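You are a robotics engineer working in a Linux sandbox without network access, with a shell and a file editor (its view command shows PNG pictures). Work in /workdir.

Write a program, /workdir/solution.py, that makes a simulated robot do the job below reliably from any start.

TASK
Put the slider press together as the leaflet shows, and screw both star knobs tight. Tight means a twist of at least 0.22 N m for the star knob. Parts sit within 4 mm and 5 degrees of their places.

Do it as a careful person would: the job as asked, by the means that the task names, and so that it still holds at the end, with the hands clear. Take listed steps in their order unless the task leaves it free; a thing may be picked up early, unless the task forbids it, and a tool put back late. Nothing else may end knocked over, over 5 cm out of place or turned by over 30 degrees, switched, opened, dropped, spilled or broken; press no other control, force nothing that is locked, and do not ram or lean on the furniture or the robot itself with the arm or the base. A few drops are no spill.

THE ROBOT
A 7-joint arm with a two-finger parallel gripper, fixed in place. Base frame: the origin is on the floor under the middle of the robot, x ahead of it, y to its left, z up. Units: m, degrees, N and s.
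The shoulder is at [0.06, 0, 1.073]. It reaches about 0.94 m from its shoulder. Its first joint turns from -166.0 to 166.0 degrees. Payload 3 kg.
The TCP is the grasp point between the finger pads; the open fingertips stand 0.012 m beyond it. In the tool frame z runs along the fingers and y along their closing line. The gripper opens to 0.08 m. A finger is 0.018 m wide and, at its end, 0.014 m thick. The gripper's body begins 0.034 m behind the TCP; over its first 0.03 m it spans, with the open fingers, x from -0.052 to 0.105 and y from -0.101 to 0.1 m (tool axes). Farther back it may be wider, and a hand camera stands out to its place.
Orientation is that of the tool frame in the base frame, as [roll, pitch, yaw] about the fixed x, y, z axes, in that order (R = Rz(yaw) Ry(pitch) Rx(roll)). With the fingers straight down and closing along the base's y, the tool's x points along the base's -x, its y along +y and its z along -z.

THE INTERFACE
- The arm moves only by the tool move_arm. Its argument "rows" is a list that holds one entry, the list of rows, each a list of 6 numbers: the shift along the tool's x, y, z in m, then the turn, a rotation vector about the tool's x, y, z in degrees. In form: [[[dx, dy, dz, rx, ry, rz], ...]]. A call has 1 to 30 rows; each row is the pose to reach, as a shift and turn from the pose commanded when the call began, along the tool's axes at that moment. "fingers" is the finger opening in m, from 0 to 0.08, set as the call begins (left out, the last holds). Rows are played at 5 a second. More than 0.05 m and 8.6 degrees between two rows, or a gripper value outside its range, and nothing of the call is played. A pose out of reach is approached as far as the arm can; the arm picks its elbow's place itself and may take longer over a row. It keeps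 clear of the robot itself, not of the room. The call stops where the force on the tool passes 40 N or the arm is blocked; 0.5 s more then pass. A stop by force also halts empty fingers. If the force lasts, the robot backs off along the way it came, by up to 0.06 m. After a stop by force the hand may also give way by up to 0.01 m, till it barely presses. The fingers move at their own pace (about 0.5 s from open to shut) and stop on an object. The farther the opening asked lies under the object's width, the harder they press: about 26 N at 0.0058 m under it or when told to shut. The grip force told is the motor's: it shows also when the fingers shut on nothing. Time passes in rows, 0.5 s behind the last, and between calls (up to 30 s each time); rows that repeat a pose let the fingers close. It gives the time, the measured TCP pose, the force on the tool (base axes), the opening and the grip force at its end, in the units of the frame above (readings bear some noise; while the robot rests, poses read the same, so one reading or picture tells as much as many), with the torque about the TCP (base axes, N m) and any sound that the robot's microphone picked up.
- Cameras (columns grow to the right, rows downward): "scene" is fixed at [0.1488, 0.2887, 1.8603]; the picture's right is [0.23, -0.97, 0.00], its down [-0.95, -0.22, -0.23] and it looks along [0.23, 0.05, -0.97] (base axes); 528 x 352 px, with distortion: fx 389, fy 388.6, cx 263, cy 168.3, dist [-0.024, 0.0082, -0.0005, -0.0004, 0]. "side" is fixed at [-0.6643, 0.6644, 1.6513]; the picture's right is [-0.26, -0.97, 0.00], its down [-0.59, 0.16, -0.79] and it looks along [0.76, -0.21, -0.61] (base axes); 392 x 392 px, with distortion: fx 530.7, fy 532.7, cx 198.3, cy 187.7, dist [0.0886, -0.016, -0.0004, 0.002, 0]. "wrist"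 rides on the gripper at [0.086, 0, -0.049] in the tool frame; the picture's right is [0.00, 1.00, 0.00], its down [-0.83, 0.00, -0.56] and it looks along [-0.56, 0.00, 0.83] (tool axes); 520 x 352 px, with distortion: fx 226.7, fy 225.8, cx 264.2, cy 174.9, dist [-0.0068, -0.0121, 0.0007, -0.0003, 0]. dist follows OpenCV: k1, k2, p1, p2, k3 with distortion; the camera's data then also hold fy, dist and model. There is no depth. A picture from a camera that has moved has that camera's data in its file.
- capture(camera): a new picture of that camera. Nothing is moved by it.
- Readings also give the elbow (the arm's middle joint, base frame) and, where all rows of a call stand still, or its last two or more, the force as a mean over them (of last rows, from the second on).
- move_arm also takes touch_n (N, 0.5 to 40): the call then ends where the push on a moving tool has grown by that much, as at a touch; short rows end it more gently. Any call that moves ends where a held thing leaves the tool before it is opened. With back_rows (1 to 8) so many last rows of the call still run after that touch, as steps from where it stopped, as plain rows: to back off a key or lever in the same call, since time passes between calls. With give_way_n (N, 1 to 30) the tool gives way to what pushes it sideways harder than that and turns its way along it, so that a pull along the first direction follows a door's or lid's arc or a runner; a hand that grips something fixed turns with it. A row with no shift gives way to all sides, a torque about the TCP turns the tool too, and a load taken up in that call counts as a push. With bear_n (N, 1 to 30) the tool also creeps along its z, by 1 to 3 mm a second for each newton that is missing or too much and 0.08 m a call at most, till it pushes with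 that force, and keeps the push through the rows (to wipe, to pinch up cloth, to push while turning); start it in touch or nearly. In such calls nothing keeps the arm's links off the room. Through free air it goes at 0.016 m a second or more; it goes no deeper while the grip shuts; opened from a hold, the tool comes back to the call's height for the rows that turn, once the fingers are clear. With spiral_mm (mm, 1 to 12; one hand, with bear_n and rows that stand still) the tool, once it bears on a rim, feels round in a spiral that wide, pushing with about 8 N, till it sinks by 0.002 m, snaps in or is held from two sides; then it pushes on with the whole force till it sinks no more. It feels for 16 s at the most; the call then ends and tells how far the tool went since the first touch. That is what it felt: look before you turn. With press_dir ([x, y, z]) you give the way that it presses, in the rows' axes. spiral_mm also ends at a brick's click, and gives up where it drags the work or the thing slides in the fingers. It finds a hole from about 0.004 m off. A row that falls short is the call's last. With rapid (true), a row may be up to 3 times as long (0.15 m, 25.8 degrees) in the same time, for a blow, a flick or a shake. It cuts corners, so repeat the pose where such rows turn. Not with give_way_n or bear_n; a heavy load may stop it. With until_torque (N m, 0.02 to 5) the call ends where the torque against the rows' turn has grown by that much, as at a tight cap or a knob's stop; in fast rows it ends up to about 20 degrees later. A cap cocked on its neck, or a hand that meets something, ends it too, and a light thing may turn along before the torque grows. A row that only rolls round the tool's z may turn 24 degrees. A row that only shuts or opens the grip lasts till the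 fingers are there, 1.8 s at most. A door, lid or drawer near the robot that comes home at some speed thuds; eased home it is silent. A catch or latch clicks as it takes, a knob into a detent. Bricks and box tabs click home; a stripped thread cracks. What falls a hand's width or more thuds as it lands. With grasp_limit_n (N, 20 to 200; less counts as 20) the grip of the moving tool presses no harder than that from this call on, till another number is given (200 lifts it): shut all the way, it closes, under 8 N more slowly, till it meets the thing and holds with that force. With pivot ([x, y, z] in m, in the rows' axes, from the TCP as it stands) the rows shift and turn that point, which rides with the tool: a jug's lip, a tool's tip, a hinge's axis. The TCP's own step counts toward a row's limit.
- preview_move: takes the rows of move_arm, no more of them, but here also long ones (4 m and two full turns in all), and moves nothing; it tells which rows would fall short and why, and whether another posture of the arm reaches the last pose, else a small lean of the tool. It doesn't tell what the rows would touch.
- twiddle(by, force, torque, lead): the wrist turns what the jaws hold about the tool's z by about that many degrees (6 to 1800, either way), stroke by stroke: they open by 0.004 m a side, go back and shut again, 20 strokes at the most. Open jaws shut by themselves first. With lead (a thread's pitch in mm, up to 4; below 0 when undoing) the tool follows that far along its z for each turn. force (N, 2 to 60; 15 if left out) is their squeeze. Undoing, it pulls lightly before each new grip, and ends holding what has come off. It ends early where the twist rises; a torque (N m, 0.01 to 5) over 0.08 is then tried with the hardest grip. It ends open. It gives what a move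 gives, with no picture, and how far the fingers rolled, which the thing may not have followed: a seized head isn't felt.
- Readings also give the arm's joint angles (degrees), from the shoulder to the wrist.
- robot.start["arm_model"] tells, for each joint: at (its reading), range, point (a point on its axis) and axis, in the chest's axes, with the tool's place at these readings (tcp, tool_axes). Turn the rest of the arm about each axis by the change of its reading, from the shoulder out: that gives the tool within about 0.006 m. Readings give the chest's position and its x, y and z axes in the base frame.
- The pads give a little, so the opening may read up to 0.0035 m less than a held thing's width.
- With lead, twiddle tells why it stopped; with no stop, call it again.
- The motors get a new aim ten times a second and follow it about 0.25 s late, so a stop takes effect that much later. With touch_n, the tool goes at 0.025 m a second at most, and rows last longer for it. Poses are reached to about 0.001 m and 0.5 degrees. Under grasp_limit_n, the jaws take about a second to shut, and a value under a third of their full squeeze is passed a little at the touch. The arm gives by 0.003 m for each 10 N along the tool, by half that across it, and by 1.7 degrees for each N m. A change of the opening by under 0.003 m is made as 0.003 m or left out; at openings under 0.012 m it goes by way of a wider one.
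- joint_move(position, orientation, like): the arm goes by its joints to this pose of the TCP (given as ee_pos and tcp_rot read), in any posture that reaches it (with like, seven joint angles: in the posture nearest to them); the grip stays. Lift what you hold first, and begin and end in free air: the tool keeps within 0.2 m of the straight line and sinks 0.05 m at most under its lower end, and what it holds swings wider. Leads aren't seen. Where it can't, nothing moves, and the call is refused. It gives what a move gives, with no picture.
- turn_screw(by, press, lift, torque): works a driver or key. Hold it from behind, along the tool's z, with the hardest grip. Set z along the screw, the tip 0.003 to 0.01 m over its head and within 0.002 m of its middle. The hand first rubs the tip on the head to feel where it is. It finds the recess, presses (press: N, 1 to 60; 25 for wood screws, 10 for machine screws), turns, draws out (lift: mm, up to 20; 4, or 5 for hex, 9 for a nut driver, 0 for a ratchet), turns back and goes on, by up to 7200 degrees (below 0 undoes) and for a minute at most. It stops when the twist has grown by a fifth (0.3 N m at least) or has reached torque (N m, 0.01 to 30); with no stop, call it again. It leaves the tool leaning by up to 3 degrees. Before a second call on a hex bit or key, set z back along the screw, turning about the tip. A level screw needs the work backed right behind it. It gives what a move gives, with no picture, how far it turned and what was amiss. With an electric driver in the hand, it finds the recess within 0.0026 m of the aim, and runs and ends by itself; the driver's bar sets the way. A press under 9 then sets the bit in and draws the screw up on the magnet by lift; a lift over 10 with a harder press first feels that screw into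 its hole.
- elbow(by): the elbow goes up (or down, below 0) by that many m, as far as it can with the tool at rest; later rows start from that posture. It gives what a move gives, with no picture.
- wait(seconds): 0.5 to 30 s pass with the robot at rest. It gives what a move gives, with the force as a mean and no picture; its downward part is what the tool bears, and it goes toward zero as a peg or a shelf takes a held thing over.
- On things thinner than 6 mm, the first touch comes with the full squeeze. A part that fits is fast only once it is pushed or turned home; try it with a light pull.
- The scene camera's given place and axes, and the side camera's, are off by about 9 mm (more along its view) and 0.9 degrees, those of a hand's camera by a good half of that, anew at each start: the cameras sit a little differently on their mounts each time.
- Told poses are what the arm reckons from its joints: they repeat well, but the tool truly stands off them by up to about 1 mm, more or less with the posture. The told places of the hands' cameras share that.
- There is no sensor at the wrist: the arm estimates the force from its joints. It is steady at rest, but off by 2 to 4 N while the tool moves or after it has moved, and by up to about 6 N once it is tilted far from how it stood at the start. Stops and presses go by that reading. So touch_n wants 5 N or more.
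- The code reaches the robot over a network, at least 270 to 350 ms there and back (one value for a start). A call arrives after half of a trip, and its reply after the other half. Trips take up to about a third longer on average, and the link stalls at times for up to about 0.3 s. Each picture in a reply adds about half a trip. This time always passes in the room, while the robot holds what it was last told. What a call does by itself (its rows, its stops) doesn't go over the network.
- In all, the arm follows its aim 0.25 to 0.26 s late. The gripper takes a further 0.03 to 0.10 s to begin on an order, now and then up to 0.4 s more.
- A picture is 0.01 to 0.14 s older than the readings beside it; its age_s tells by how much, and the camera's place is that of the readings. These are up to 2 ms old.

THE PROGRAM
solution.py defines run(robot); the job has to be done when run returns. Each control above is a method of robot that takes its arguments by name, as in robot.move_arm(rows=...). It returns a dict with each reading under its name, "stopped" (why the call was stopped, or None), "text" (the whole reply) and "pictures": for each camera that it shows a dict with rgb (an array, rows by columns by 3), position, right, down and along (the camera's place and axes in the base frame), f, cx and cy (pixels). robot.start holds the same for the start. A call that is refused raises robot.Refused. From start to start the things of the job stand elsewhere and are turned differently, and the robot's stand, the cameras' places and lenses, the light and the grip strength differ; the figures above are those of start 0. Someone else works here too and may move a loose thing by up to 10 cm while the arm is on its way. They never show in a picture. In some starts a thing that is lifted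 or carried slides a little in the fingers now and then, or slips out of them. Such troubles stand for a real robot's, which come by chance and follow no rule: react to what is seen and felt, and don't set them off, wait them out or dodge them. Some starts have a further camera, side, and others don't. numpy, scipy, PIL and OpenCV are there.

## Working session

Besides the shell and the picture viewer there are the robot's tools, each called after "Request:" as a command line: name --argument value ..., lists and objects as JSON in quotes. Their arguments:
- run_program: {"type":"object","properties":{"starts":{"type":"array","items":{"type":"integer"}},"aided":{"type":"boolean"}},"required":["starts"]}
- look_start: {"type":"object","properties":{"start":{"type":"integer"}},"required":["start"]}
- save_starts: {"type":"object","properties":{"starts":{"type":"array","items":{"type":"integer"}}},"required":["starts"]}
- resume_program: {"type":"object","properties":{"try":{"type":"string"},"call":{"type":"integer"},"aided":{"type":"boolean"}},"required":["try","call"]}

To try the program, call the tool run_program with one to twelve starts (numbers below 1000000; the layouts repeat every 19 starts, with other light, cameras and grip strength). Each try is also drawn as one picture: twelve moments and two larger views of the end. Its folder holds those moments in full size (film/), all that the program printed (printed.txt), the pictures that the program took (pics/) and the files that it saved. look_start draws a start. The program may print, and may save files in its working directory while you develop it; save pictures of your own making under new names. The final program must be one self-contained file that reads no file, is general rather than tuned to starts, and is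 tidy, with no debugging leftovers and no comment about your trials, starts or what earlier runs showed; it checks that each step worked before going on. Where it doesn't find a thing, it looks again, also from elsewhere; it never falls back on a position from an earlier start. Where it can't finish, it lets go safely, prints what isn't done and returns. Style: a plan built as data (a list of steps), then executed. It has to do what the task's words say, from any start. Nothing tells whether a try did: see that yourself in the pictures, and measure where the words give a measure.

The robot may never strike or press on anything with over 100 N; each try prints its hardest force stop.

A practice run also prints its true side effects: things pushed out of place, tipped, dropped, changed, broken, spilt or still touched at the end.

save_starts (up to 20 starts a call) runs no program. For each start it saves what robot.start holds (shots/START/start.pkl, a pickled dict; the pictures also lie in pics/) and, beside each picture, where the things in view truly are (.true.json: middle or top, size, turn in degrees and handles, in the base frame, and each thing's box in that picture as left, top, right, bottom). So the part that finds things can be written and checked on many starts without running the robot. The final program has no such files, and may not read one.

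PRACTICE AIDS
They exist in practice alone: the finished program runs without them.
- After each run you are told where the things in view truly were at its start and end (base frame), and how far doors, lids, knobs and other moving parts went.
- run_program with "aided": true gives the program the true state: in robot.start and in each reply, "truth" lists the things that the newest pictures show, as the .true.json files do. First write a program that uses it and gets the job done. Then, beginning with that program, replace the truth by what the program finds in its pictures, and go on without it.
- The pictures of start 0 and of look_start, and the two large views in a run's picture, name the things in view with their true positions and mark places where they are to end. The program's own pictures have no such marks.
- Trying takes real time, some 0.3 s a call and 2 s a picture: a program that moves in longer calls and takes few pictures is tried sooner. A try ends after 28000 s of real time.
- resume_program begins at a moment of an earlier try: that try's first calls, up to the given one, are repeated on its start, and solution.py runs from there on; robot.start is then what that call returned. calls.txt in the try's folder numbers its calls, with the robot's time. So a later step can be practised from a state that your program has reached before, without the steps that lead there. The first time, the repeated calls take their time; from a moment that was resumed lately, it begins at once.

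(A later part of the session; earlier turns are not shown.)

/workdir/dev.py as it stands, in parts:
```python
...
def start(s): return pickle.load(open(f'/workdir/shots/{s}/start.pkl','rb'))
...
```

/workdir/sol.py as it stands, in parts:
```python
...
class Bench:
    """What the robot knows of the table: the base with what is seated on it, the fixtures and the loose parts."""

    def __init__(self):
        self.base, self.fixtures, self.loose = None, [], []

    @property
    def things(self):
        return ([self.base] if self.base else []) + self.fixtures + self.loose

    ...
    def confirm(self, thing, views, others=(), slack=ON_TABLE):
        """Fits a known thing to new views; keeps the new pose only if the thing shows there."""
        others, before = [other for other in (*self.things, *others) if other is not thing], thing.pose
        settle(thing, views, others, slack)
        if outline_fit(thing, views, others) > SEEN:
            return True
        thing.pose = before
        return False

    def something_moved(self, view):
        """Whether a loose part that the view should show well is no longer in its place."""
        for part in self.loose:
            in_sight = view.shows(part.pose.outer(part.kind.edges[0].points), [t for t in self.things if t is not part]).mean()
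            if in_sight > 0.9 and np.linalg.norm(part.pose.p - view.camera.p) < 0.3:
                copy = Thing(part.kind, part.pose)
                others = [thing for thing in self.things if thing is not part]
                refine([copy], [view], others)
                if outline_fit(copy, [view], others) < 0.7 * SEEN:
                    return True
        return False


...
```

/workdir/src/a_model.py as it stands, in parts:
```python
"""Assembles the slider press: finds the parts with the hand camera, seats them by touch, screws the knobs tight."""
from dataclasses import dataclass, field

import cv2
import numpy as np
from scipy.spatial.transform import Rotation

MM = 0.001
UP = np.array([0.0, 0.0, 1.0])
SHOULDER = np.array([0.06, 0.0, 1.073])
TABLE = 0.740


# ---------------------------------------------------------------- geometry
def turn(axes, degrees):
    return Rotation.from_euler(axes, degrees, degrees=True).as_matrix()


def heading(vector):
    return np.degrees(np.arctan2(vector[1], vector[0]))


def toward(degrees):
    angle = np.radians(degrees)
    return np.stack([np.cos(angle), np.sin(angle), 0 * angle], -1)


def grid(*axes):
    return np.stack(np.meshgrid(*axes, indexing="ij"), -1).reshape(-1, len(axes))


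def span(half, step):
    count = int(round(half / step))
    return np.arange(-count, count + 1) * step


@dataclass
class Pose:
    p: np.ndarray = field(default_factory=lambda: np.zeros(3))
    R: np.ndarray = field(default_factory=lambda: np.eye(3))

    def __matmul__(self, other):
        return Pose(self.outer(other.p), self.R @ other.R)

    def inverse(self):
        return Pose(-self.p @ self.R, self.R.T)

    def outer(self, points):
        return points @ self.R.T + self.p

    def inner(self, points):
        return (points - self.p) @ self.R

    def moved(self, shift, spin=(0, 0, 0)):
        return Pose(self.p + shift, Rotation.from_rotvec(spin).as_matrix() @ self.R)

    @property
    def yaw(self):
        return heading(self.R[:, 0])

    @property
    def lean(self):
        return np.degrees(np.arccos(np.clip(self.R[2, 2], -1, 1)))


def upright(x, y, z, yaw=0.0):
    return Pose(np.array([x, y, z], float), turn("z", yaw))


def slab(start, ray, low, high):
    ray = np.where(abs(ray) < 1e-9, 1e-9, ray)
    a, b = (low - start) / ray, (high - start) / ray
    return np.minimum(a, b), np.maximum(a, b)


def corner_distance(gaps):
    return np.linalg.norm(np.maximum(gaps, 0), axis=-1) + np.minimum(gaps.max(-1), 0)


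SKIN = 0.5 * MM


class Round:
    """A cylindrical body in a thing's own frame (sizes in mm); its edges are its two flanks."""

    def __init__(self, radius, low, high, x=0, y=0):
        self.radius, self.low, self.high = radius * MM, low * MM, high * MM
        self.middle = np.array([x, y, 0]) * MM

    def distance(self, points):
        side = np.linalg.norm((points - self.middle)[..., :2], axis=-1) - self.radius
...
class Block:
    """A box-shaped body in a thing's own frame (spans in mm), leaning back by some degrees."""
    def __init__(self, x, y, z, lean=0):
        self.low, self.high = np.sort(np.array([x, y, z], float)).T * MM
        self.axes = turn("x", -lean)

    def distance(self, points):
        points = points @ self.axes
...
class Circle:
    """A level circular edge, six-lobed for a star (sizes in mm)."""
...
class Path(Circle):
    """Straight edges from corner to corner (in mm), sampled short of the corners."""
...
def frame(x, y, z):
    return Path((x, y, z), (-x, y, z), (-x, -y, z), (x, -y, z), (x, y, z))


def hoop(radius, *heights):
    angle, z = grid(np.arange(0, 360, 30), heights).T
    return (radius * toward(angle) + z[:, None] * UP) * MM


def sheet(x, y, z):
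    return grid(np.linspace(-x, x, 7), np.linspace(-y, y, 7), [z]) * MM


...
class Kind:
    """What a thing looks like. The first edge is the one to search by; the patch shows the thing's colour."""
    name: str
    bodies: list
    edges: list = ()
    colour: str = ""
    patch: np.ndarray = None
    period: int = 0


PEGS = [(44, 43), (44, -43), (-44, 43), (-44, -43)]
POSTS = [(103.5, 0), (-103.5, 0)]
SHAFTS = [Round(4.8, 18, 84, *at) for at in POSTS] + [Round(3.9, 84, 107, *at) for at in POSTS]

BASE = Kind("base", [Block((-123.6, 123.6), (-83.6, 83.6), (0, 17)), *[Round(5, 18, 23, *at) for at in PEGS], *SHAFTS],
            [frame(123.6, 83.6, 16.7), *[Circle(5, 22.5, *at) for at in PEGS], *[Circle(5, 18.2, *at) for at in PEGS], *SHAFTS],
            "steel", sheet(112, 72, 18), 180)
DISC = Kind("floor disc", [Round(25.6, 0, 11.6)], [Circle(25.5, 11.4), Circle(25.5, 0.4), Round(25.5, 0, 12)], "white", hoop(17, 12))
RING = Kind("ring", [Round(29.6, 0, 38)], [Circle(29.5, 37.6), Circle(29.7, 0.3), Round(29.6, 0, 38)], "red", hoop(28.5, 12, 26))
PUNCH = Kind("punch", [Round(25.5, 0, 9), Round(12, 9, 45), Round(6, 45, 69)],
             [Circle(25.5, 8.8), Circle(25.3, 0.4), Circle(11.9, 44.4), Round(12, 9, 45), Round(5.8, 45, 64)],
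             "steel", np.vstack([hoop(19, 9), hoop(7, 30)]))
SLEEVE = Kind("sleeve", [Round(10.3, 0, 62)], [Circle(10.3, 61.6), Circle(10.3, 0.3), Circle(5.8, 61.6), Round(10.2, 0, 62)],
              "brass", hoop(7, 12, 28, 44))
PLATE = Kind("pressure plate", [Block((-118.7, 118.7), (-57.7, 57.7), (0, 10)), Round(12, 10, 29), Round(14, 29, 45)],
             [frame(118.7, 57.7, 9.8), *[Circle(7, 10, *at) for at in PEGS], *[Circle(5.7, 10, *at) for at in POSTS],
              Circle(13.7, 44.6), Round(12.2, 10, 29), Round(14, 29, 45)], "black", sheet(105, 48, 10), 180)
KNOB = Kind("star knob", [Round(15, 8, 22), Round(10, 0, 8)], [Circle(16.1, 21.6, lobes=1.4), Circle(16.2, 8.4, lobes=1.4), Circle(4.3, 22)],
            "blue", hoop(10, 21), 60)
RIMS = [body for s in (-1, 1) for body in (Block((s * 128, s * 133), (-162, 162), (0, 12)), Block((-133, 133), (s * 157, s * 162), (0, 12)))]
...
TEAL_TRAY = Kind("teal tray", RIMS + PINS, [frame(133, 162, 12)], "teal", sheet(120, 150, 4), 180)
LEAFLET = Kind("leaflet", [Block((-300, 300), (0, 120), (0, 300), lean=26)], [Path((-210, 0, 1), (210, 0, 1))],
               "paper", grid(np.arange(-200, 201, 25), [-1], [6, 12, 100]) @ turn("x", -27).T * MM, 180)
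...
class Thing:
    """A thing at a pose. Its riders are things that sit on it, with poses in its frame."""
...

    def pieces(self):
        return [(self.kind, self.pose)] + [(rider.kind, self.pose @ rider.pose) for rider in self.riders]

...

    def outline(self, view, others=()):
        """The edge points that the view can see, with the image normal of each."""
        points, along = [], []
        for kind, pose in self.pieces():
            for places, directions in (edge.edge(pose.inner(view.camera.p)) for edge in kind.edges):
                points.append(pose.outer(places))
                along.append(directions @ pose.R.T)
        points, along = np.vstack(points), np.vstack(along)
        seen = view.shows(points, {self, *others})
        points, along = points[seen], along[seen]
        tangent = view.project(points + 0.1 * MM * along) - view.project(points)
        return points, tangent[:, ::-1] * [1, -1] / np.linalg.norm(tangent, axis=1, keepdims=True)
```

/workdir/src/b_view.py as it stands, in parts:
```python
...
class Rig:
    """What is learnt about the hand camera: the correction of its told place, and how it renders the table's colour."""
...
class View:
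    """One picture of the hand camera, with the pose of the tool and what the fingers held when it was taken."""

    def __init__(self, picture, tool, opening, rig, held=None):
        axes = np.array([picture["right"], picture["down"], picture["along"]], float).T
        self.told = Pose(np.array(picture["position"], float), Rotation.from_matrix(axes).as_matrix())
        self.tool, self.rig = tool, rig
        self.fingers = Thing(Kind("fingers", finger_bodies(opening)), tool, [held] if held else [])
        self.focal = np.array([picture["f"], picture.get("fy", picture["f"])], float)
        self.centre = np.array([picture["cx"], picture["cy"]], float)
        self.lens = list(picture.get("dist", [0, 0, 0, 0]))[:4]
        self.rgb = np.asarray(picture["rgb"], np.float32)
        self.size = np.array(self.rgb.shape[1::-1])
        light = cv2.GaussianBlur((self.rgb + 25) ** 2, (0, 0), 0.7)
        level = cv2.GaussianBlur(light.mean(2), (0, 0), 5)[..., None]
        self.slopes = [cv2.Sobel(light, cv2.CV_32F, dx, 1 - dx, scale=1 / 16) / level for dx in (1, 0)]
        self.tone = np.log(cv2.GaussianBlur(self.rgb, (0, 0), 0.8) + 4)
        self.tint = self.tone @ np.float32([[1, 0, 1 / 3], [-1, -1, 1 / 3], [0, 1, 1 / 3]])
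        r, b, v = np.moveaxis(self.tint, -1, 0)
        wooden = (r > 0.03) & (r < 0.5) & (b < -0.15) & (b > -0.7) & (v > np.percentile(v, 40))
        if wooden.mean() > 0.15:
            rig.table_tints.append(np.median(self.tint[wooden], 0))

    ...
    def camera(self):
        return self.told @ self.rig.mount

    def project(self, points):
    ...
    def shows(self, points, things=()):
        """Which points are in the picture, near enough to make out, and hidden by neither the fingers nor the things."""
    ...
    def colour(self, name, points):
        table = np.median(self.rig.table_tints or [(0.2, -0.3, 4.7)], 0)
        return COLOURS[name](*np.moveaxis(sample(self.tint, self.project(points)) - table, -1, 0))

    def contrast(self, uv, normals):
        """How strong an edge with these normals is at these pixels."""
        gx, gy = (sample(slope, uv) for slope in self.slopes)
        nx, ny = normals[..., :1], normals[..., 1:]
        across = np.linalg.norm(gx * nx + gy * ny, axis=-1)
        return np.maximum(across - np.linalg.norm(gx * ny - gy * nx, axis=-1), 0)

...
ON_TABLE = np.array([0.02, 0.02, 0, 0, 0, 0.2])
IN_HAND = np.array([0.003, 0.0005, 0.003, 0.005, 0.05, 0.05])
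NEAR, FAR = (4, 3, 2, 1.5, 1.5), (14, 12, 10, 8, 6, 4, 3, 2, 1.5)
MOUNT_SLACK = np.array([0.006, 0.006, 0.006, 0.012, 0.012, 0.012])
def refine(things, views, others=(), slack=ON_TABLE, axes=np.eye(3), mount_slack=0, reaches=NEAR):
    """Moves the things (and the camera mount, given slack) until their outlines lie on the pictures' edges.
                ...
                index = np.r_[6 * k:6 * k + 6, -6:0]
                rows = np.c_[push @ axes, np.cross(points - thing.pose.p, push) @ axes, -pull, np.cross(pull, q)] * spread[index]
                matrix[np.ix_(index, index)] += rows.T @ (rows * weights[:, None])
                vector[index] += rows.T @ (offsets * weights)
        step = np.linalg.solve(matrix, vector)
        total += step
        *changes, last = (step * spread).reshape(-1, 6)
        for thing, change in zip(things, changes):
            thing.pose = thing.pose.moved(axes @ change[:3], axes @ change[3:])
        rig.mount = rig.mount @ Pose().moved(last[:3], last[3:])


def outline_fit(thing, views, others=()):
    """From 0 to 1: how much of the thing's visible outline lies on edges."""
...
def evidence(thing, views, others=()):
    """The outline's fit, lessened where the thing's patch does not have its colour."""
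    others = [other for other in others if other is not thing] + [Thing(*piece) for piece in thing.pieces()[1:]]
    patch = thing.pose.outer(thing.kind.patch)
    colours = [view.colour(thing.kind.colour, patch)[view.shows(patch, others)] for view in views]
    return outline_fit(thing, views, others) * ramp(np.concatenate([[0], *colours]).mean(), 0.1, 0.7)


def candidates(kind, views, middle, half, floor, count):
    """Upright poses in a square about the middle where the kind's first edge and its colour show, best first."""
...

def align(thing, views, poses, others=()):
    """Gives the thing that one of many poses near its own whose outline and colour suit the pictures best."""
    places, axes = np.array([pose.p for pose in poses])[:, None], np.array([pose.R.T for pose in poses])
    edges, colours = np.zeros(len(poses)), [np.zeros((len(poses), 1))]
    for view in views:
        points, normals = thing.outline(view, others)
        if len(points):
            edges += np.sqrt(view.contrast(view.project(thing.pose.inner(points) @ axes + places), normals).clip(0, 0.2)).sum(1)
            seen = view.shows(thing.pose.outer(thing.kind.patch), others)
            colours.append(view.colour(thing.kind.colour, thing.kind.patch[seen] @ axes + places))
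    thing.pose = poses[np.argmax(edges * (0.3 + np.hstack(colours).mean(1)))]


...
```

```bash
cd /workdir && mkdir -p old && cp -r src old/src3 && cp devfoot.py old/devfoot3.py && python - <<'EOF'
import re
p='src/a_model.py';s=open(p).read()
s=s.replace('''from dataclasses import dataclass, field

''','''from dataclasses import dataclass, field
from functools import cached_property
from itertools import product

''')
s=s.replace('''def span(half, step):
    count = int(round(half / step))
    return np.arange(-count, count + 1) * step
''','''def span(half, step):
    count = int(round(half / step))
    return np.arange(-count, count + 1) * step


def hoop(radius, *heights):
    angle, z = grid(np.arange(0, 360, 30), heights).T
    return (radius * toward(angle) + z[:, None] * UP) * MM


def sheet(x, y, z):
    return grid(np.linspace(-x, x, 7), np.linspace(-y, y, 7), [z]) * MM
''')
s=s.replace('''    return Path((x, y, z), (-x, y, z), (-x, -y, z), (x, -y, z), (x, y, z))


def hoop(radius, *heights):
    angle, z = grid(np.arange(0, 360, 30), heights).T
    return (radius * toward(angle) + z[:, None] * UP) * MM


def sheet(x, y, z):
    return grid(np.linspace(-x, x, 7), np.linspace(-y, y, 7), [z]) * MM
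''','''    return Path((x, y, z), (-x, y, z), (-x, -y, z), (x, -y, z), (x, y, z))
''')
s=s.replace('''        self.middle = np.array([x, y, 0]) * MM
''','''        self.middle = np.array([x, y, 0]) * MM
        self.corners = self.middle + hoop(radius, low, high)
''')
s=s.replace('''        self.axes = turn("x", -lean)
''','''        self.axes = turn("x", -lean)
        self.corners = grid(x, y, z) * MM @ self.axes.T
''')
s=s.replace('''    """What a thing looks like. The first edge is the one to search by; the patch shows the thing's colour."""
    name: str
    bodies: list
    edges: list = ()
    colour: str = ""
    patch: np.ndarray = None
    period: int = 0
''','''    """What a thing looks like. The first edge is the one to search by; the patch shows the thing's colour.

    Period is the turn after which it looks the same (0 for round things); leans are those at which to look for it if it falls.
    """
    name: str
    bodies: list
    edges: list = ()
    colour: str = ""
    patch: np.ndarray = None
    period: int = 0
    leans: tuple = (0,)

    @cached_property
    def hull(self):
        return np.vstack([body.corners for body in self.bodies])

    @cached_property
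    def middle(self):
        return (self.hull.min(0) + self.hull.max(0)) / 2

    @cached_property
    def size(self):
        return np.linalg.norm(self.hull - self.middle, axis=1).max()

    def resting(self, axes, spot):
        """The pose with these axes that has its middle over the spot and its lowest point at the spot's height."""
        return Pose(spot - np.r_[(axes @ self.middle)[:2], (self.hull @ axes[2]).min()], axes)
''')
a=s.index('BASE = Kind');b=s.index('LEAFLET = Kind')
s=s[:a]+'''BASE = Kind("base", [Block((-123.6, 123.6), (-83.6, 83.6), (0, 17)), Block((-122, 122), (-82, 82), (0, 18)),
                     *[Round(5, 18, 23, *at) for at in PEGS], *SHAFTS],
            [frame(123.6, 83.6, 16.7), *[Circle(5, 22.5, *at) for at in PEGS], *[Circle(5, 18.2, *at) for at in PEGS], *SHAFTS],
            "steel", grid(span(112, 16), [-77, -68, 68, 77], [18]) * MM, 180)
DISC = Kind("floor disc", [Round(25.6, 0, 11.6)], [Circle(25.5, 11.4), Circle(25.5, 0.4), Round(25.5, 0, 12)],
            "white", hoop(17, 12), leans=(0, 20, 40, 60, 75, 90))
RING = Kind("ring", [Round(29.6, 0, 38)], [Circle(29.5, 37.6), Circle(29.7, 0.3), Round(29.6, 0, 38)],
            "red", hoop(28.5, 12, 26), leans=(0, 18, 36, 54, 72, 90))
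PUNCH = Kind("punch", [Round(25.5, 0, 9), Round(12, 9, 45), Round(6, 45, 69)],
             [Circle(25.5, 8.8), Circle(25.3, 0.4), Circle(11.9, 44.4), Round(12, 9, 45), Round(5.8, 45, 64)],
             "steel", np.vstack([hoop(19, 9), hoop(7, 30)]), leans=(0, 18, 36, 54, 72, 90, 110, 130, 155))
SLEEVE = Kind("sleeve", [Round(10.3, 0, 62)], [Circle(10.3, 61.6), Circle(10.3, 0.3), Circle(5.8, 61.6), Round(10.2, 0, 62)],
              "brass", hoop(7, 12, 28, 44), leans=(0, 25, 45, 60, 75, 90))
PLATE = Kind("pressure plate", [Block((-118.7, 118.7), (-57.7, 57.7), (0, 10)), Round(12, 10, 29), Round(14, 29, 45)],
             [frame(118.7, 57.7, 9.8), *[Circle(7, 10, *at) for at in PEGS], *[Circle(5.7, 10, *at) for at in POSTS],
              Circle(13.7, 44.6), Round(12.2, 10, 29), Round(14, 29, 45)], "black", sheet(105, 48, 10), 180, (0, 12))
KNOB = Kind("star knob", [Round(15, 8, 22), Round(10, 0, 8)],
            [Circle(16.1, 21.6, lobes=1.4), Circle(16.2, 8.4, lobes=1.4), Circle(4.3, 22)],
            "blue", hoop(10, 19), 60, (0, 22, 46, 68, 90, 120, 150, 180))
TRAY = [Block((-133, 133), (-162, 162), (0, 4)),
        *[Block((s * 128, s * 133), (-162, 162), (0, 12)) for s in (-1, 1)],
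        *[Block((-133, 133), (s * 157, s * 162), (0, 12)) for s in (-1, 1)]]
PINS = [Round(4, 0, 18, s * x, s * -108) for x in (-30, 92) for s in (-1, 1)]
GREY_TRAY = Kind("grey tray", TRAY, [frame(133, 162, 12)], "grey", sheet(120, 150, 4), 180)
TEAL_TRAY = Kind("teal tray", TRAY + PINS, [frame(133, 162, 12)], "teal", sheet(120, 150, 4), 180)
'''+s[b:]
a=s.index('    def pieces(self):');b=s.index('    def outline(self')
s=s[:a]+'''    @property
    def middle(self):
        return self.pose.outer(self.kind.middle)

    def pieces(self):
        return [(self.kind, self.pose)] + [(rider.kind, self.pose @ rider.pose) for rider in self.riders]

    def hides(self, points, eye):
        hidden, rays = np.zeros(len(points), bool), points - eye
        for kind, pose in self.pieces():
            beside = np.linalg.norm(np.cross(rays, pose.outer(kind.middle) - eye), axis=1) / np.linalg.norm(rays, axis=1)
            near = beside < kind.size
            if near.any():
                hidden[near] |= np.any([body.hides(pose.inner(points[near]), pose.inner(eye)) for body in kind.bodies], 0)
        return hidden

    def distance(self, points):
        """How far each point is from the thing, counted up to AMPLE."""
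        gaps = np.full(len(points), AMPLE)
        for kind, pose in self.pieces():
            near = np.linalg.norm(points - pose.outer(kind.middle), axis=1) < kind.size + AMPLE
            if near.any():
                gaps[near] = np.min([gaps[near], *(body.distance(pose.inner(points[near])) for body in kind.bodies)], 0)
        return gaps

    def overlaps(self, other):
        cores = ((a.pose.outer(0.6 * a.kind.hull + 0.4 * a.kind.middle), b) for a, b in ((self, other), (other, self)))
        return any(thing.distance(core).min() < 0 for core, thing in cores)

'''+s[b:]
s=s.replace('''TABLE = 0.740
''','''TABLE = 0.740
AMPLE = 30 * MM
''')
open(p,'w').write(s)

p='src/b_view.py';s=open(p).read()
s=s.replace('''with the pose of the tool and what the fingers held when it was taken."""

    def __init__(self, picture, tool, opening, rig, held=None):''','''with the pose of the tool when it was taken."""

    def __init__(self, picture, tool, opening, rig):''')
s=s.replace(', tool, [held] if held else [])',', tool)')
s=s.replace('''IN_HAND = np.array([0.003, 0.0005, 0.003, 0.005, 0.05, 0.05])
''','''FREE = np.array([0.02, 0.02, 0.02, 0.3, 0.3, 0.3])
SLIDING = np.array([0, 0, 0.003, 0, 0, 0])
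SWINGING = np.array([0.003, 0.0005, 0.003, 0.005, 0.05, 0.05])
''')
s=s.replace('''            thing.pose = thing.pose.moved(axes @ change[:3], axes @ change[3:])''','''            thing.pose = thing.pose.moved(axes @ change[:3], axes @ change[3:])''')
a=s.index('def align(')
s=s[:a]+'''def align(thing, views, shifts, yaws=(0,), others=()):
    """Moves the thing by that shift and yaw with which its outline and colour suit the pictures best; returns how well."""
    axes, places = np.array([turn("z", yaw) @ thing.pose.R for yaw in yaws]), thing.pose.p + shifts
    placed = lambda points: (points @ axes.transpose(0, 2, 1))[:, None] + places[:, None]
    edges, colours = [np.zeros((len(axes), len(places), 5))], [np.zeros((len(axes), len(places), 1))]
    for view in views:
        points, normals = thing.outline(view, others)
        if len(points):
            edges.append(np.sqrt(view.contrast(view.project(placed(thing.pose.inner(points))), normals).clip(0, 0.2)))
            seen = view.shows(thing.pose.outer(thing.kind.patch), others)
            colours.append(view.colour(thing.kind.colour, placed(thing.kind.patch[seen])))
    scores = np.concatenate(edges, -1).mean(-1) * (0.3 + np.concatenate(colours, -1).mean(-1))
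    yaw, shift = np.unravel_index(scores.argmax(), scores.shape)
    thing.pose = Pose(places[shift], axes[yaw])
    return scores.max()


def square(half, step):
    return grid(span(half, step), span(half, step), [0])


def settle(thing, views, others=(), slack=ON_TABLE):
    """Fits a thing at rest that is known to within some 6 mm."""
    yaws = {0: [0], 60: span(25, 5)}.get(thing.kind.period, span(1.5, 0.5)) if thing.pose.lean < 10 else [0]
    align(thing, views, square(6, 1.5 if thing.kind.period else 1) * MM, yaws, others)
    refine([thing], views, others, slack, reaches=NEAR[1:])


def settle_in_hand(part, view, others):
    """Fits a held part, which may have slid down between the pads; the plate may have swung as well."""
    slid = Thing(part.kind, part.pose)
    align(slid, [view], np.outer(np.arange(2, 14, 0.5), -MM * UP), others=others)
    for guess in (part, slid):
        refine([guess], [view], others, *((SWINGING, view.tool.R) if part.kind is PLATE else (SLIDING,)))
    if outline_fit(slid, [view], others) > outline_fit(part, [view], others) + 0.05:
        part.pose = slid.pose


def lying(kind, views, spot, others):
    """The likeliest few poses of a part that rests, at any lean, within 15 mm of the spot."""
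    guesses = []
    for lean in kind.leans:
        reach = kind.size * (1 if kind is PLATE else np.sin(np.radians(lean)))
        for yaw in np.linspace(0, 360, int(reach / (1.5 * MM)) + 1, endpoint=False):
            part = Thing(kind, kind.resting(turn("yz", (lean, yaw)), spot))
            guesses.append((align(part, views, square(15, 2.5) * MM, others=others), part))
    best = [part for _, part in sorted(guesses, key=lambda guess: -guess[0])[:3]]
    for part in best:
        refine([part], views, others, FREE)
    return best
'''
open(p,'w').write(s)
EOF
cat > src/c_arm.py <<'EOF'


# ---------------------------------------------------------------- the arm

CAMERA_PLACE = np.array([0.086, 0.0, -0.049])
CAMERA_AXIS = np.array([-0.562, 0.0, 0.827])
FINGERS_DOWN = turn("y", 180)
ROLL_RANGE = (-85, 190)


class Trouble(Exception):
    """A step did not go as it should."""


def hand_axes(facing, tilt=0.0):
    """Fingers down, the camera looking along the facing; tilt swings the fingertips that way too."""
    return turn("yz", (180 - tilt, facing))


def bearing(point):
    return heading(point - SHOULDER)


def roll_of(tool):
    """The tool's facing from straight outward, as the one of its equal angles that is nearest the last joint's range."""
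    middle = sum(ROLL_RANGE) / 2
    return (heading(tool.R[:, 1]) - 90 - bearing(tool.p) - middle + 180) % 360 - 180 + middle


def path(start, goal, step):
    """Poses on the way to the goal: round the robot rather than past it, rolling the way that the last joint allows."""
    ends = np.array([(np.hypot(*(pose.p - SHOULDER)[:2]), pose.p[2], bearing(pose.p), bearing(pose.p) + roll_of(pose))
                     for pose in (start, goal)])
    leans = [turn("z", -facing) @ pose.R for facing, pose in zip(ends[:, 3], (start, goal))]
    swing = Rotation.from_matrix(leans[1] @ leans[0].T).as_rotvec()
    out, up, around, roll = change = ends[1] - ends[0]
    length = np.linalg.norm([out, up, np.radians(around) * ends[:, 0].max()])
    count = int(max(length / step, (abs(roll) + np.degrees(np.linalg.norm(swing))) / 8)) + 1
    poses = []
    for share in np.arange(1, count + 1) / count:
        radius, z, angle, facing = ends[0] + share * change
        axes = turn("z", facing) @ Rotation.from_rotvec(share * swing).as_matrix() @ leans[0]
        poses.append(Pose(np.r_[SHOULDER[:2], z] + radius * toward(angle), axes))
    return poses


def casing(half_width, *corners):
    """Points over a part of the hand, from its cross-section in the tool's x and z (in mm)."""
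    section = np.vstack([np.linspace(a, b, int(np.hypot(*np.subtract(a, b)) / 7) + 2) for a, b in zip(corners, corners[1:])])
    return np.array([(x, y, z) for x, z in section for y in span(half_width, 7)]) * MM


PALM = np.vstack([casing(105, (-37, -100), (-37, -33), (37, -33), (37, -100)),
                  casing(35, (-54, -100), (-54, -45), (-40, -33), (66, -33), (107, -54), (107, -100))])
BALL = np.vstack([hoop(65 * np.cos(angle), 65 * np.sin(angle)) @ turn("z", 100 * angle) for angle in span(1.5, 0.15)])


def finger_points(opening):
    profile = [(0, -6), (0, 3), (0, 12), (7, 12), (14, 12), (16, 3), (19, -5), (26, -13), (33, -20), (40, -27)]
    return np.array([(x, side * (opening / MM / 2 + y), z) for x in (-9, -3, 3, 9) for y, z in profile for side in (-1, 1)]) * MM


def hand_points(opening):
    return np.vstack([finger_points(opening), PALM])


class Arm:
    """The robot's controls in terms of poses. Positions are kept in the frame of the hand camera's told places."""

    def __init__(self, robot):
        self.robot, self.reading, self.rig = robot, robot.start, Rig()
        self.offsets = []
        model = robot.start["arm_model"]
        shoulder, _, _, elbow, wrist, _, _ = np.array(model["point"])
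        self.stretch = np.linalg.norm(elbow - shoulder) + np.linalg.norm(wrist - elbow)
        hand = np.array(model["tcp"]) - wrist
        self.hand_length = abs(hand @ model["axis"][6])
        self.hand_offset = np.sqrt(hand @ hand - self.hand_length ** 2)

    @property
    def tool(self):
        offset = np.mean(self.offsets[-8:], 0) if self.offsets else 0
        return Pose(np.array(self.reading["ee_pos"]) + offset, turn("xyz", self.reading["tcp_rot"]))

    @property
    def opening(self):
        return self.reading["grip_width"]

    def wrist(self, tool):
        return tool.outer(self.hand_offset * toward(heading(tool.inner(SHOULDER))) - self.hand_length * UP)

    def spare_reach(self, tool):
        return self.stretch - np.linalg.norm(self.wrist(tool) - SHOULDER)

    def wrist_points(self, tool):
        """Points over the wrist and the near end of the forearm."""
        wrist = self.wrist(tool)
        middles = [tool.outer(-0.16 * UP), tool.outer(-0.22 * UP), *(wrist + share * (SHOULDER - wrist) for share in (0, 0.1, 0.2))]
        return np.vstack([middle + BALL for middle in middles])

    def order(self, control, **arguments):
        """Calls one of the robot's controls; returns why it stopped, if it did."""
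        try:
            self.reading = getattr(self.robot, control)(**arguments)
        except self.robot.Refused as refusal:
            raise Trouble(f"the robot refused: {refusal}") from refusal
        return self.reading["stopped"]

    def move(self, goal, step=0.045, **options):
        """Heads for the goal; returns why the robot stopped on the way, if it did."""
        poses = path(self.tool, goal, step)
        per_call = 30 if (self.tool.R[:, 1] @ np.transpose([pose.R[:, 1] for pose in poses])).min() > -0.7 else 15
        for first in range(0, len(poses), per_call):
            steps = [self.tool.inverse() @ pose for pose in poses[first:first + per_call]]
            rows = [[*map(float, s.p), *map(float, Rotation.from_matrix(s.R).as_rotvec(degrees=True))] for s in steps]
            stopped = self.order("move_arm", rows=[rows], **options)
            if stopped:
                return stopped
        return None

    def miss(self, goal):
        return np.linalg.norm(self.tool.outer(0.05 * np.eye(3)) - goal.outer(0.05 * np.eye(3)), axis=1).max()

    def go(self, goal, within=6 * MM, **options):
        """A move that has to arrive; it is repeated once if it ends farther off than asked."""
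        for _ in range(2):
            stopped = self.move(goal, **options)
            if stopped:
                raise Trouble(stopped)
            if self.miss(goal) < within:
                return
        if self.miss(goal) > 6 * MM:
            raise Trouble("the arm fell short of its aim")

    def rise(self, z):
        if z > self.tool.p[2] + MM:
            self.go(self.tool.moved((z - self.tool.p[2]) * UP), step=0.03)

    def grip(self, opening):
        self.order("move_arm", rows=[[[0.0] * 6] * 3], fingers=float(min(opening, 0.08)))

    def look(self):
        picture = self.robot.capture(camera="wrist")["pictures"]["wrist"]
        self.offsets.append(np.array(picture["position"]) - self.tool.R @ CAMERA_PLACE - self.reading["ee_pos"])
        return View(picture, self.tool, self.opening, self.rig)
EOF
cat > src/d_bench.py <<'EOF'


# ---------------------------------------------------------------- what is on the table

CARRY = TABLE + 0.125
OVERHEAD = TABLE + 0.3
SEEN = 0.45


class Bench:
    """What the robot knows of the table: the base with what is seated on it, the fixtures and the loose parts."""

    def __init__(self):
        self.base, self.fixtures, self.loose = None, [], []

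    def things(self, but=None):
        return [thing for thing in (self.base, *self.fixtures, *self.loose) if thing and thing is not but]

    def parts(self, kind):
        return [part for part in self.loose if part.kind is kind]

    def trays(self):
        return [thing for thing in self.fixtures if thing.kind is not LEAFLET]

    def clearance(self, points, but=None):
        """The least room between the points and the table or the things on it."""
        return min([points[:, 2].min() - TABLE, *(thing.distance(points).min() for thing in self.things(but))])

    def floor(self, point, things):
        """The height of the topmost of these things, or of the table, at this place."""
        column = grid([point[0]], [point[1]], TABLE + np.arange(0.5, 130) * MM)
        solid = np.any([np.zeros(len(column)), *(thing.distance(column) < 0 for thing in things)], 0)
        return column[solid, 2].max(initial=TABLE - 0.5 * MM) + 0.5 * MM

    def confirm(self, thing, views, others=(), slack=ON_TABLE, needed=SEEN):
        """Fits a known thing to new views; keeps the new pose only if the thing shows there."""
        others, before = [*self.things(thing), *others], thing.pose
        settle(thing, views, others, slack)
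        if outline_fit(thing, views, others) > needed:
            return True
        thing.pose = before
        return False

    def something_moved(self, view):
        """Whether a loose part that the view should show well is no longer in its place."""
        for part in self.loose:
            others, copy = self.things(part), Thing(part.kind, part.pose)
            in_sight = view.shows(part.pose.outer(part.kind.edges[0].points), others).mean()
            if in_sight > 0.9 and np.linalg.norm(part.pose.p - view.camera.p) < 0.3:
                refine([copy], [view], others)
                if outline_fit(copy, [view], others) < 0.7 * SEEN:
                    return True
        return False

    # Taking stock

    def find_large(self, kind, views, middle, half, known=None):
        """The one large thing of this kind near the middle, or None; of the known one it keeps the riders and the sense."""
        found = []
        for pose in candidates(kind, views, middle, half, TABLE, 2) + ([known.pose] if known else []):
            flipped = known is not None and pose.R[:, 0] @ known.pose.R[:, 0] < 0
            found.append(Thing(kind, pose @ upright(0, 0, 0, 180 * flipped), known.riders if known else []))
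            settle(found[-1], views)
        scores = [evidence(thing, views) for thing in found]
        return found[np.argmax(scores)] if found and max(scores) > 0.35 else None

    def find_fixtures(self, views, kinds=(LEAFLET, GREY_TRAY, TEAL_TRAY)):
        known = {thing.kind: thing for thing in self.fixtures}
        found = (self.find_large(kind, views, self.base.pose.p, 0.5) or known.get(kind) for kind in kinds)
        self.fixtures = [thing for thing in found if thing]

    def find_parts(self, views, wanted, expected):
        """Takes stock of the wanted parts that stand upright beside the base or are where they are expected."""
        parts = [Thing(part.kind, part.pose) for part in expected]
        for kind, count in wanted.items():
            for pose in candidates(kind, views, self.base.pose.p, 0.7, TABLE + 2 * MM, 2 * count + 8):
                if self.floor(pose.p, [self.base]) < TABLE + MM:
                    parts.append(Thing(kind, upright(*pose.p[:2], self.floor(pose.p, self.trays()), pose.yaw)))
        for part in parts:
            settle(part, views, [self.base])
        self.loose = []
        for score, part in sorted(((evidence(part, views, [self.base]), part) for part in parts), key=lambda guess: -guess[0]):
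            if score > SEEN and len(self.parts(part.kind)) < wanted[part.kind] and not any(map(part.overlaps, self.loose)):
                self.loose.append(part)

    def scan(self, kind, views, spots):
        """Guesses, best first, at a part that may have fallen anyhow at one of the spots."""
        guesses = []
        for spot in spots:
            others = [thing for thing in self.things() if np.linalg.norm(thing.middle - spot) < thing.kind.size + 0.15]
            floors = [self.floor(spot + shift, others) for shift in square(15, 15) * MM]
            for floor in {min(floors), *(floor for floor in floors if floors.count(floor) > 2)}:
                place = np.r_[spot[:2], floor]
                near = [view for view in views if view.shows(place[None] + 0.02 * UP, others).all()]
                near = sorted(near, key=lambda view: np.linalg.norm(view.camera.p - place))[:3]
                cloud = place + grid(span(15, 5), span(15, 5), [8, 16, 24]) * MM
                colours = [view.colour(kind.colour, cloud) * view.shows(cloud, others) for view in near]
                if len(near) > 1 and np.sort(np.mean(colours, 0))[-10] > 0.6:
                    guesses += [(evidence(part, near, others), part) for part in lying(kind, near, place, others)]
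        found = []
        for score, part in sorted(guesses, key=lambda guess: -guess[0]):
            if score > 0.8 * SEEN and not any(map(part.overlaps, self.loose + found)):
                found.append(part)
        return found

    def examine(self, part, views):
        """Fits a part freely to close views, standing it upright if that suits them as well; says whether it shows."""
        others = self.things(part)
        refine([part], views, others, FREE, reaches=FAR[3:])
        standing = Thing(part.kind, upright(*part.middle[:2], self.floor(part.middle, others), part.pose.yaw))
        settle(standing, views, others)
        if evidence(standing, views, others) > evidence(part, views, others) - 0.06:
            part.pose = standing.pose
        return evidence(part, views, others) > SEEN
EOF
```

```text
(no output)
```

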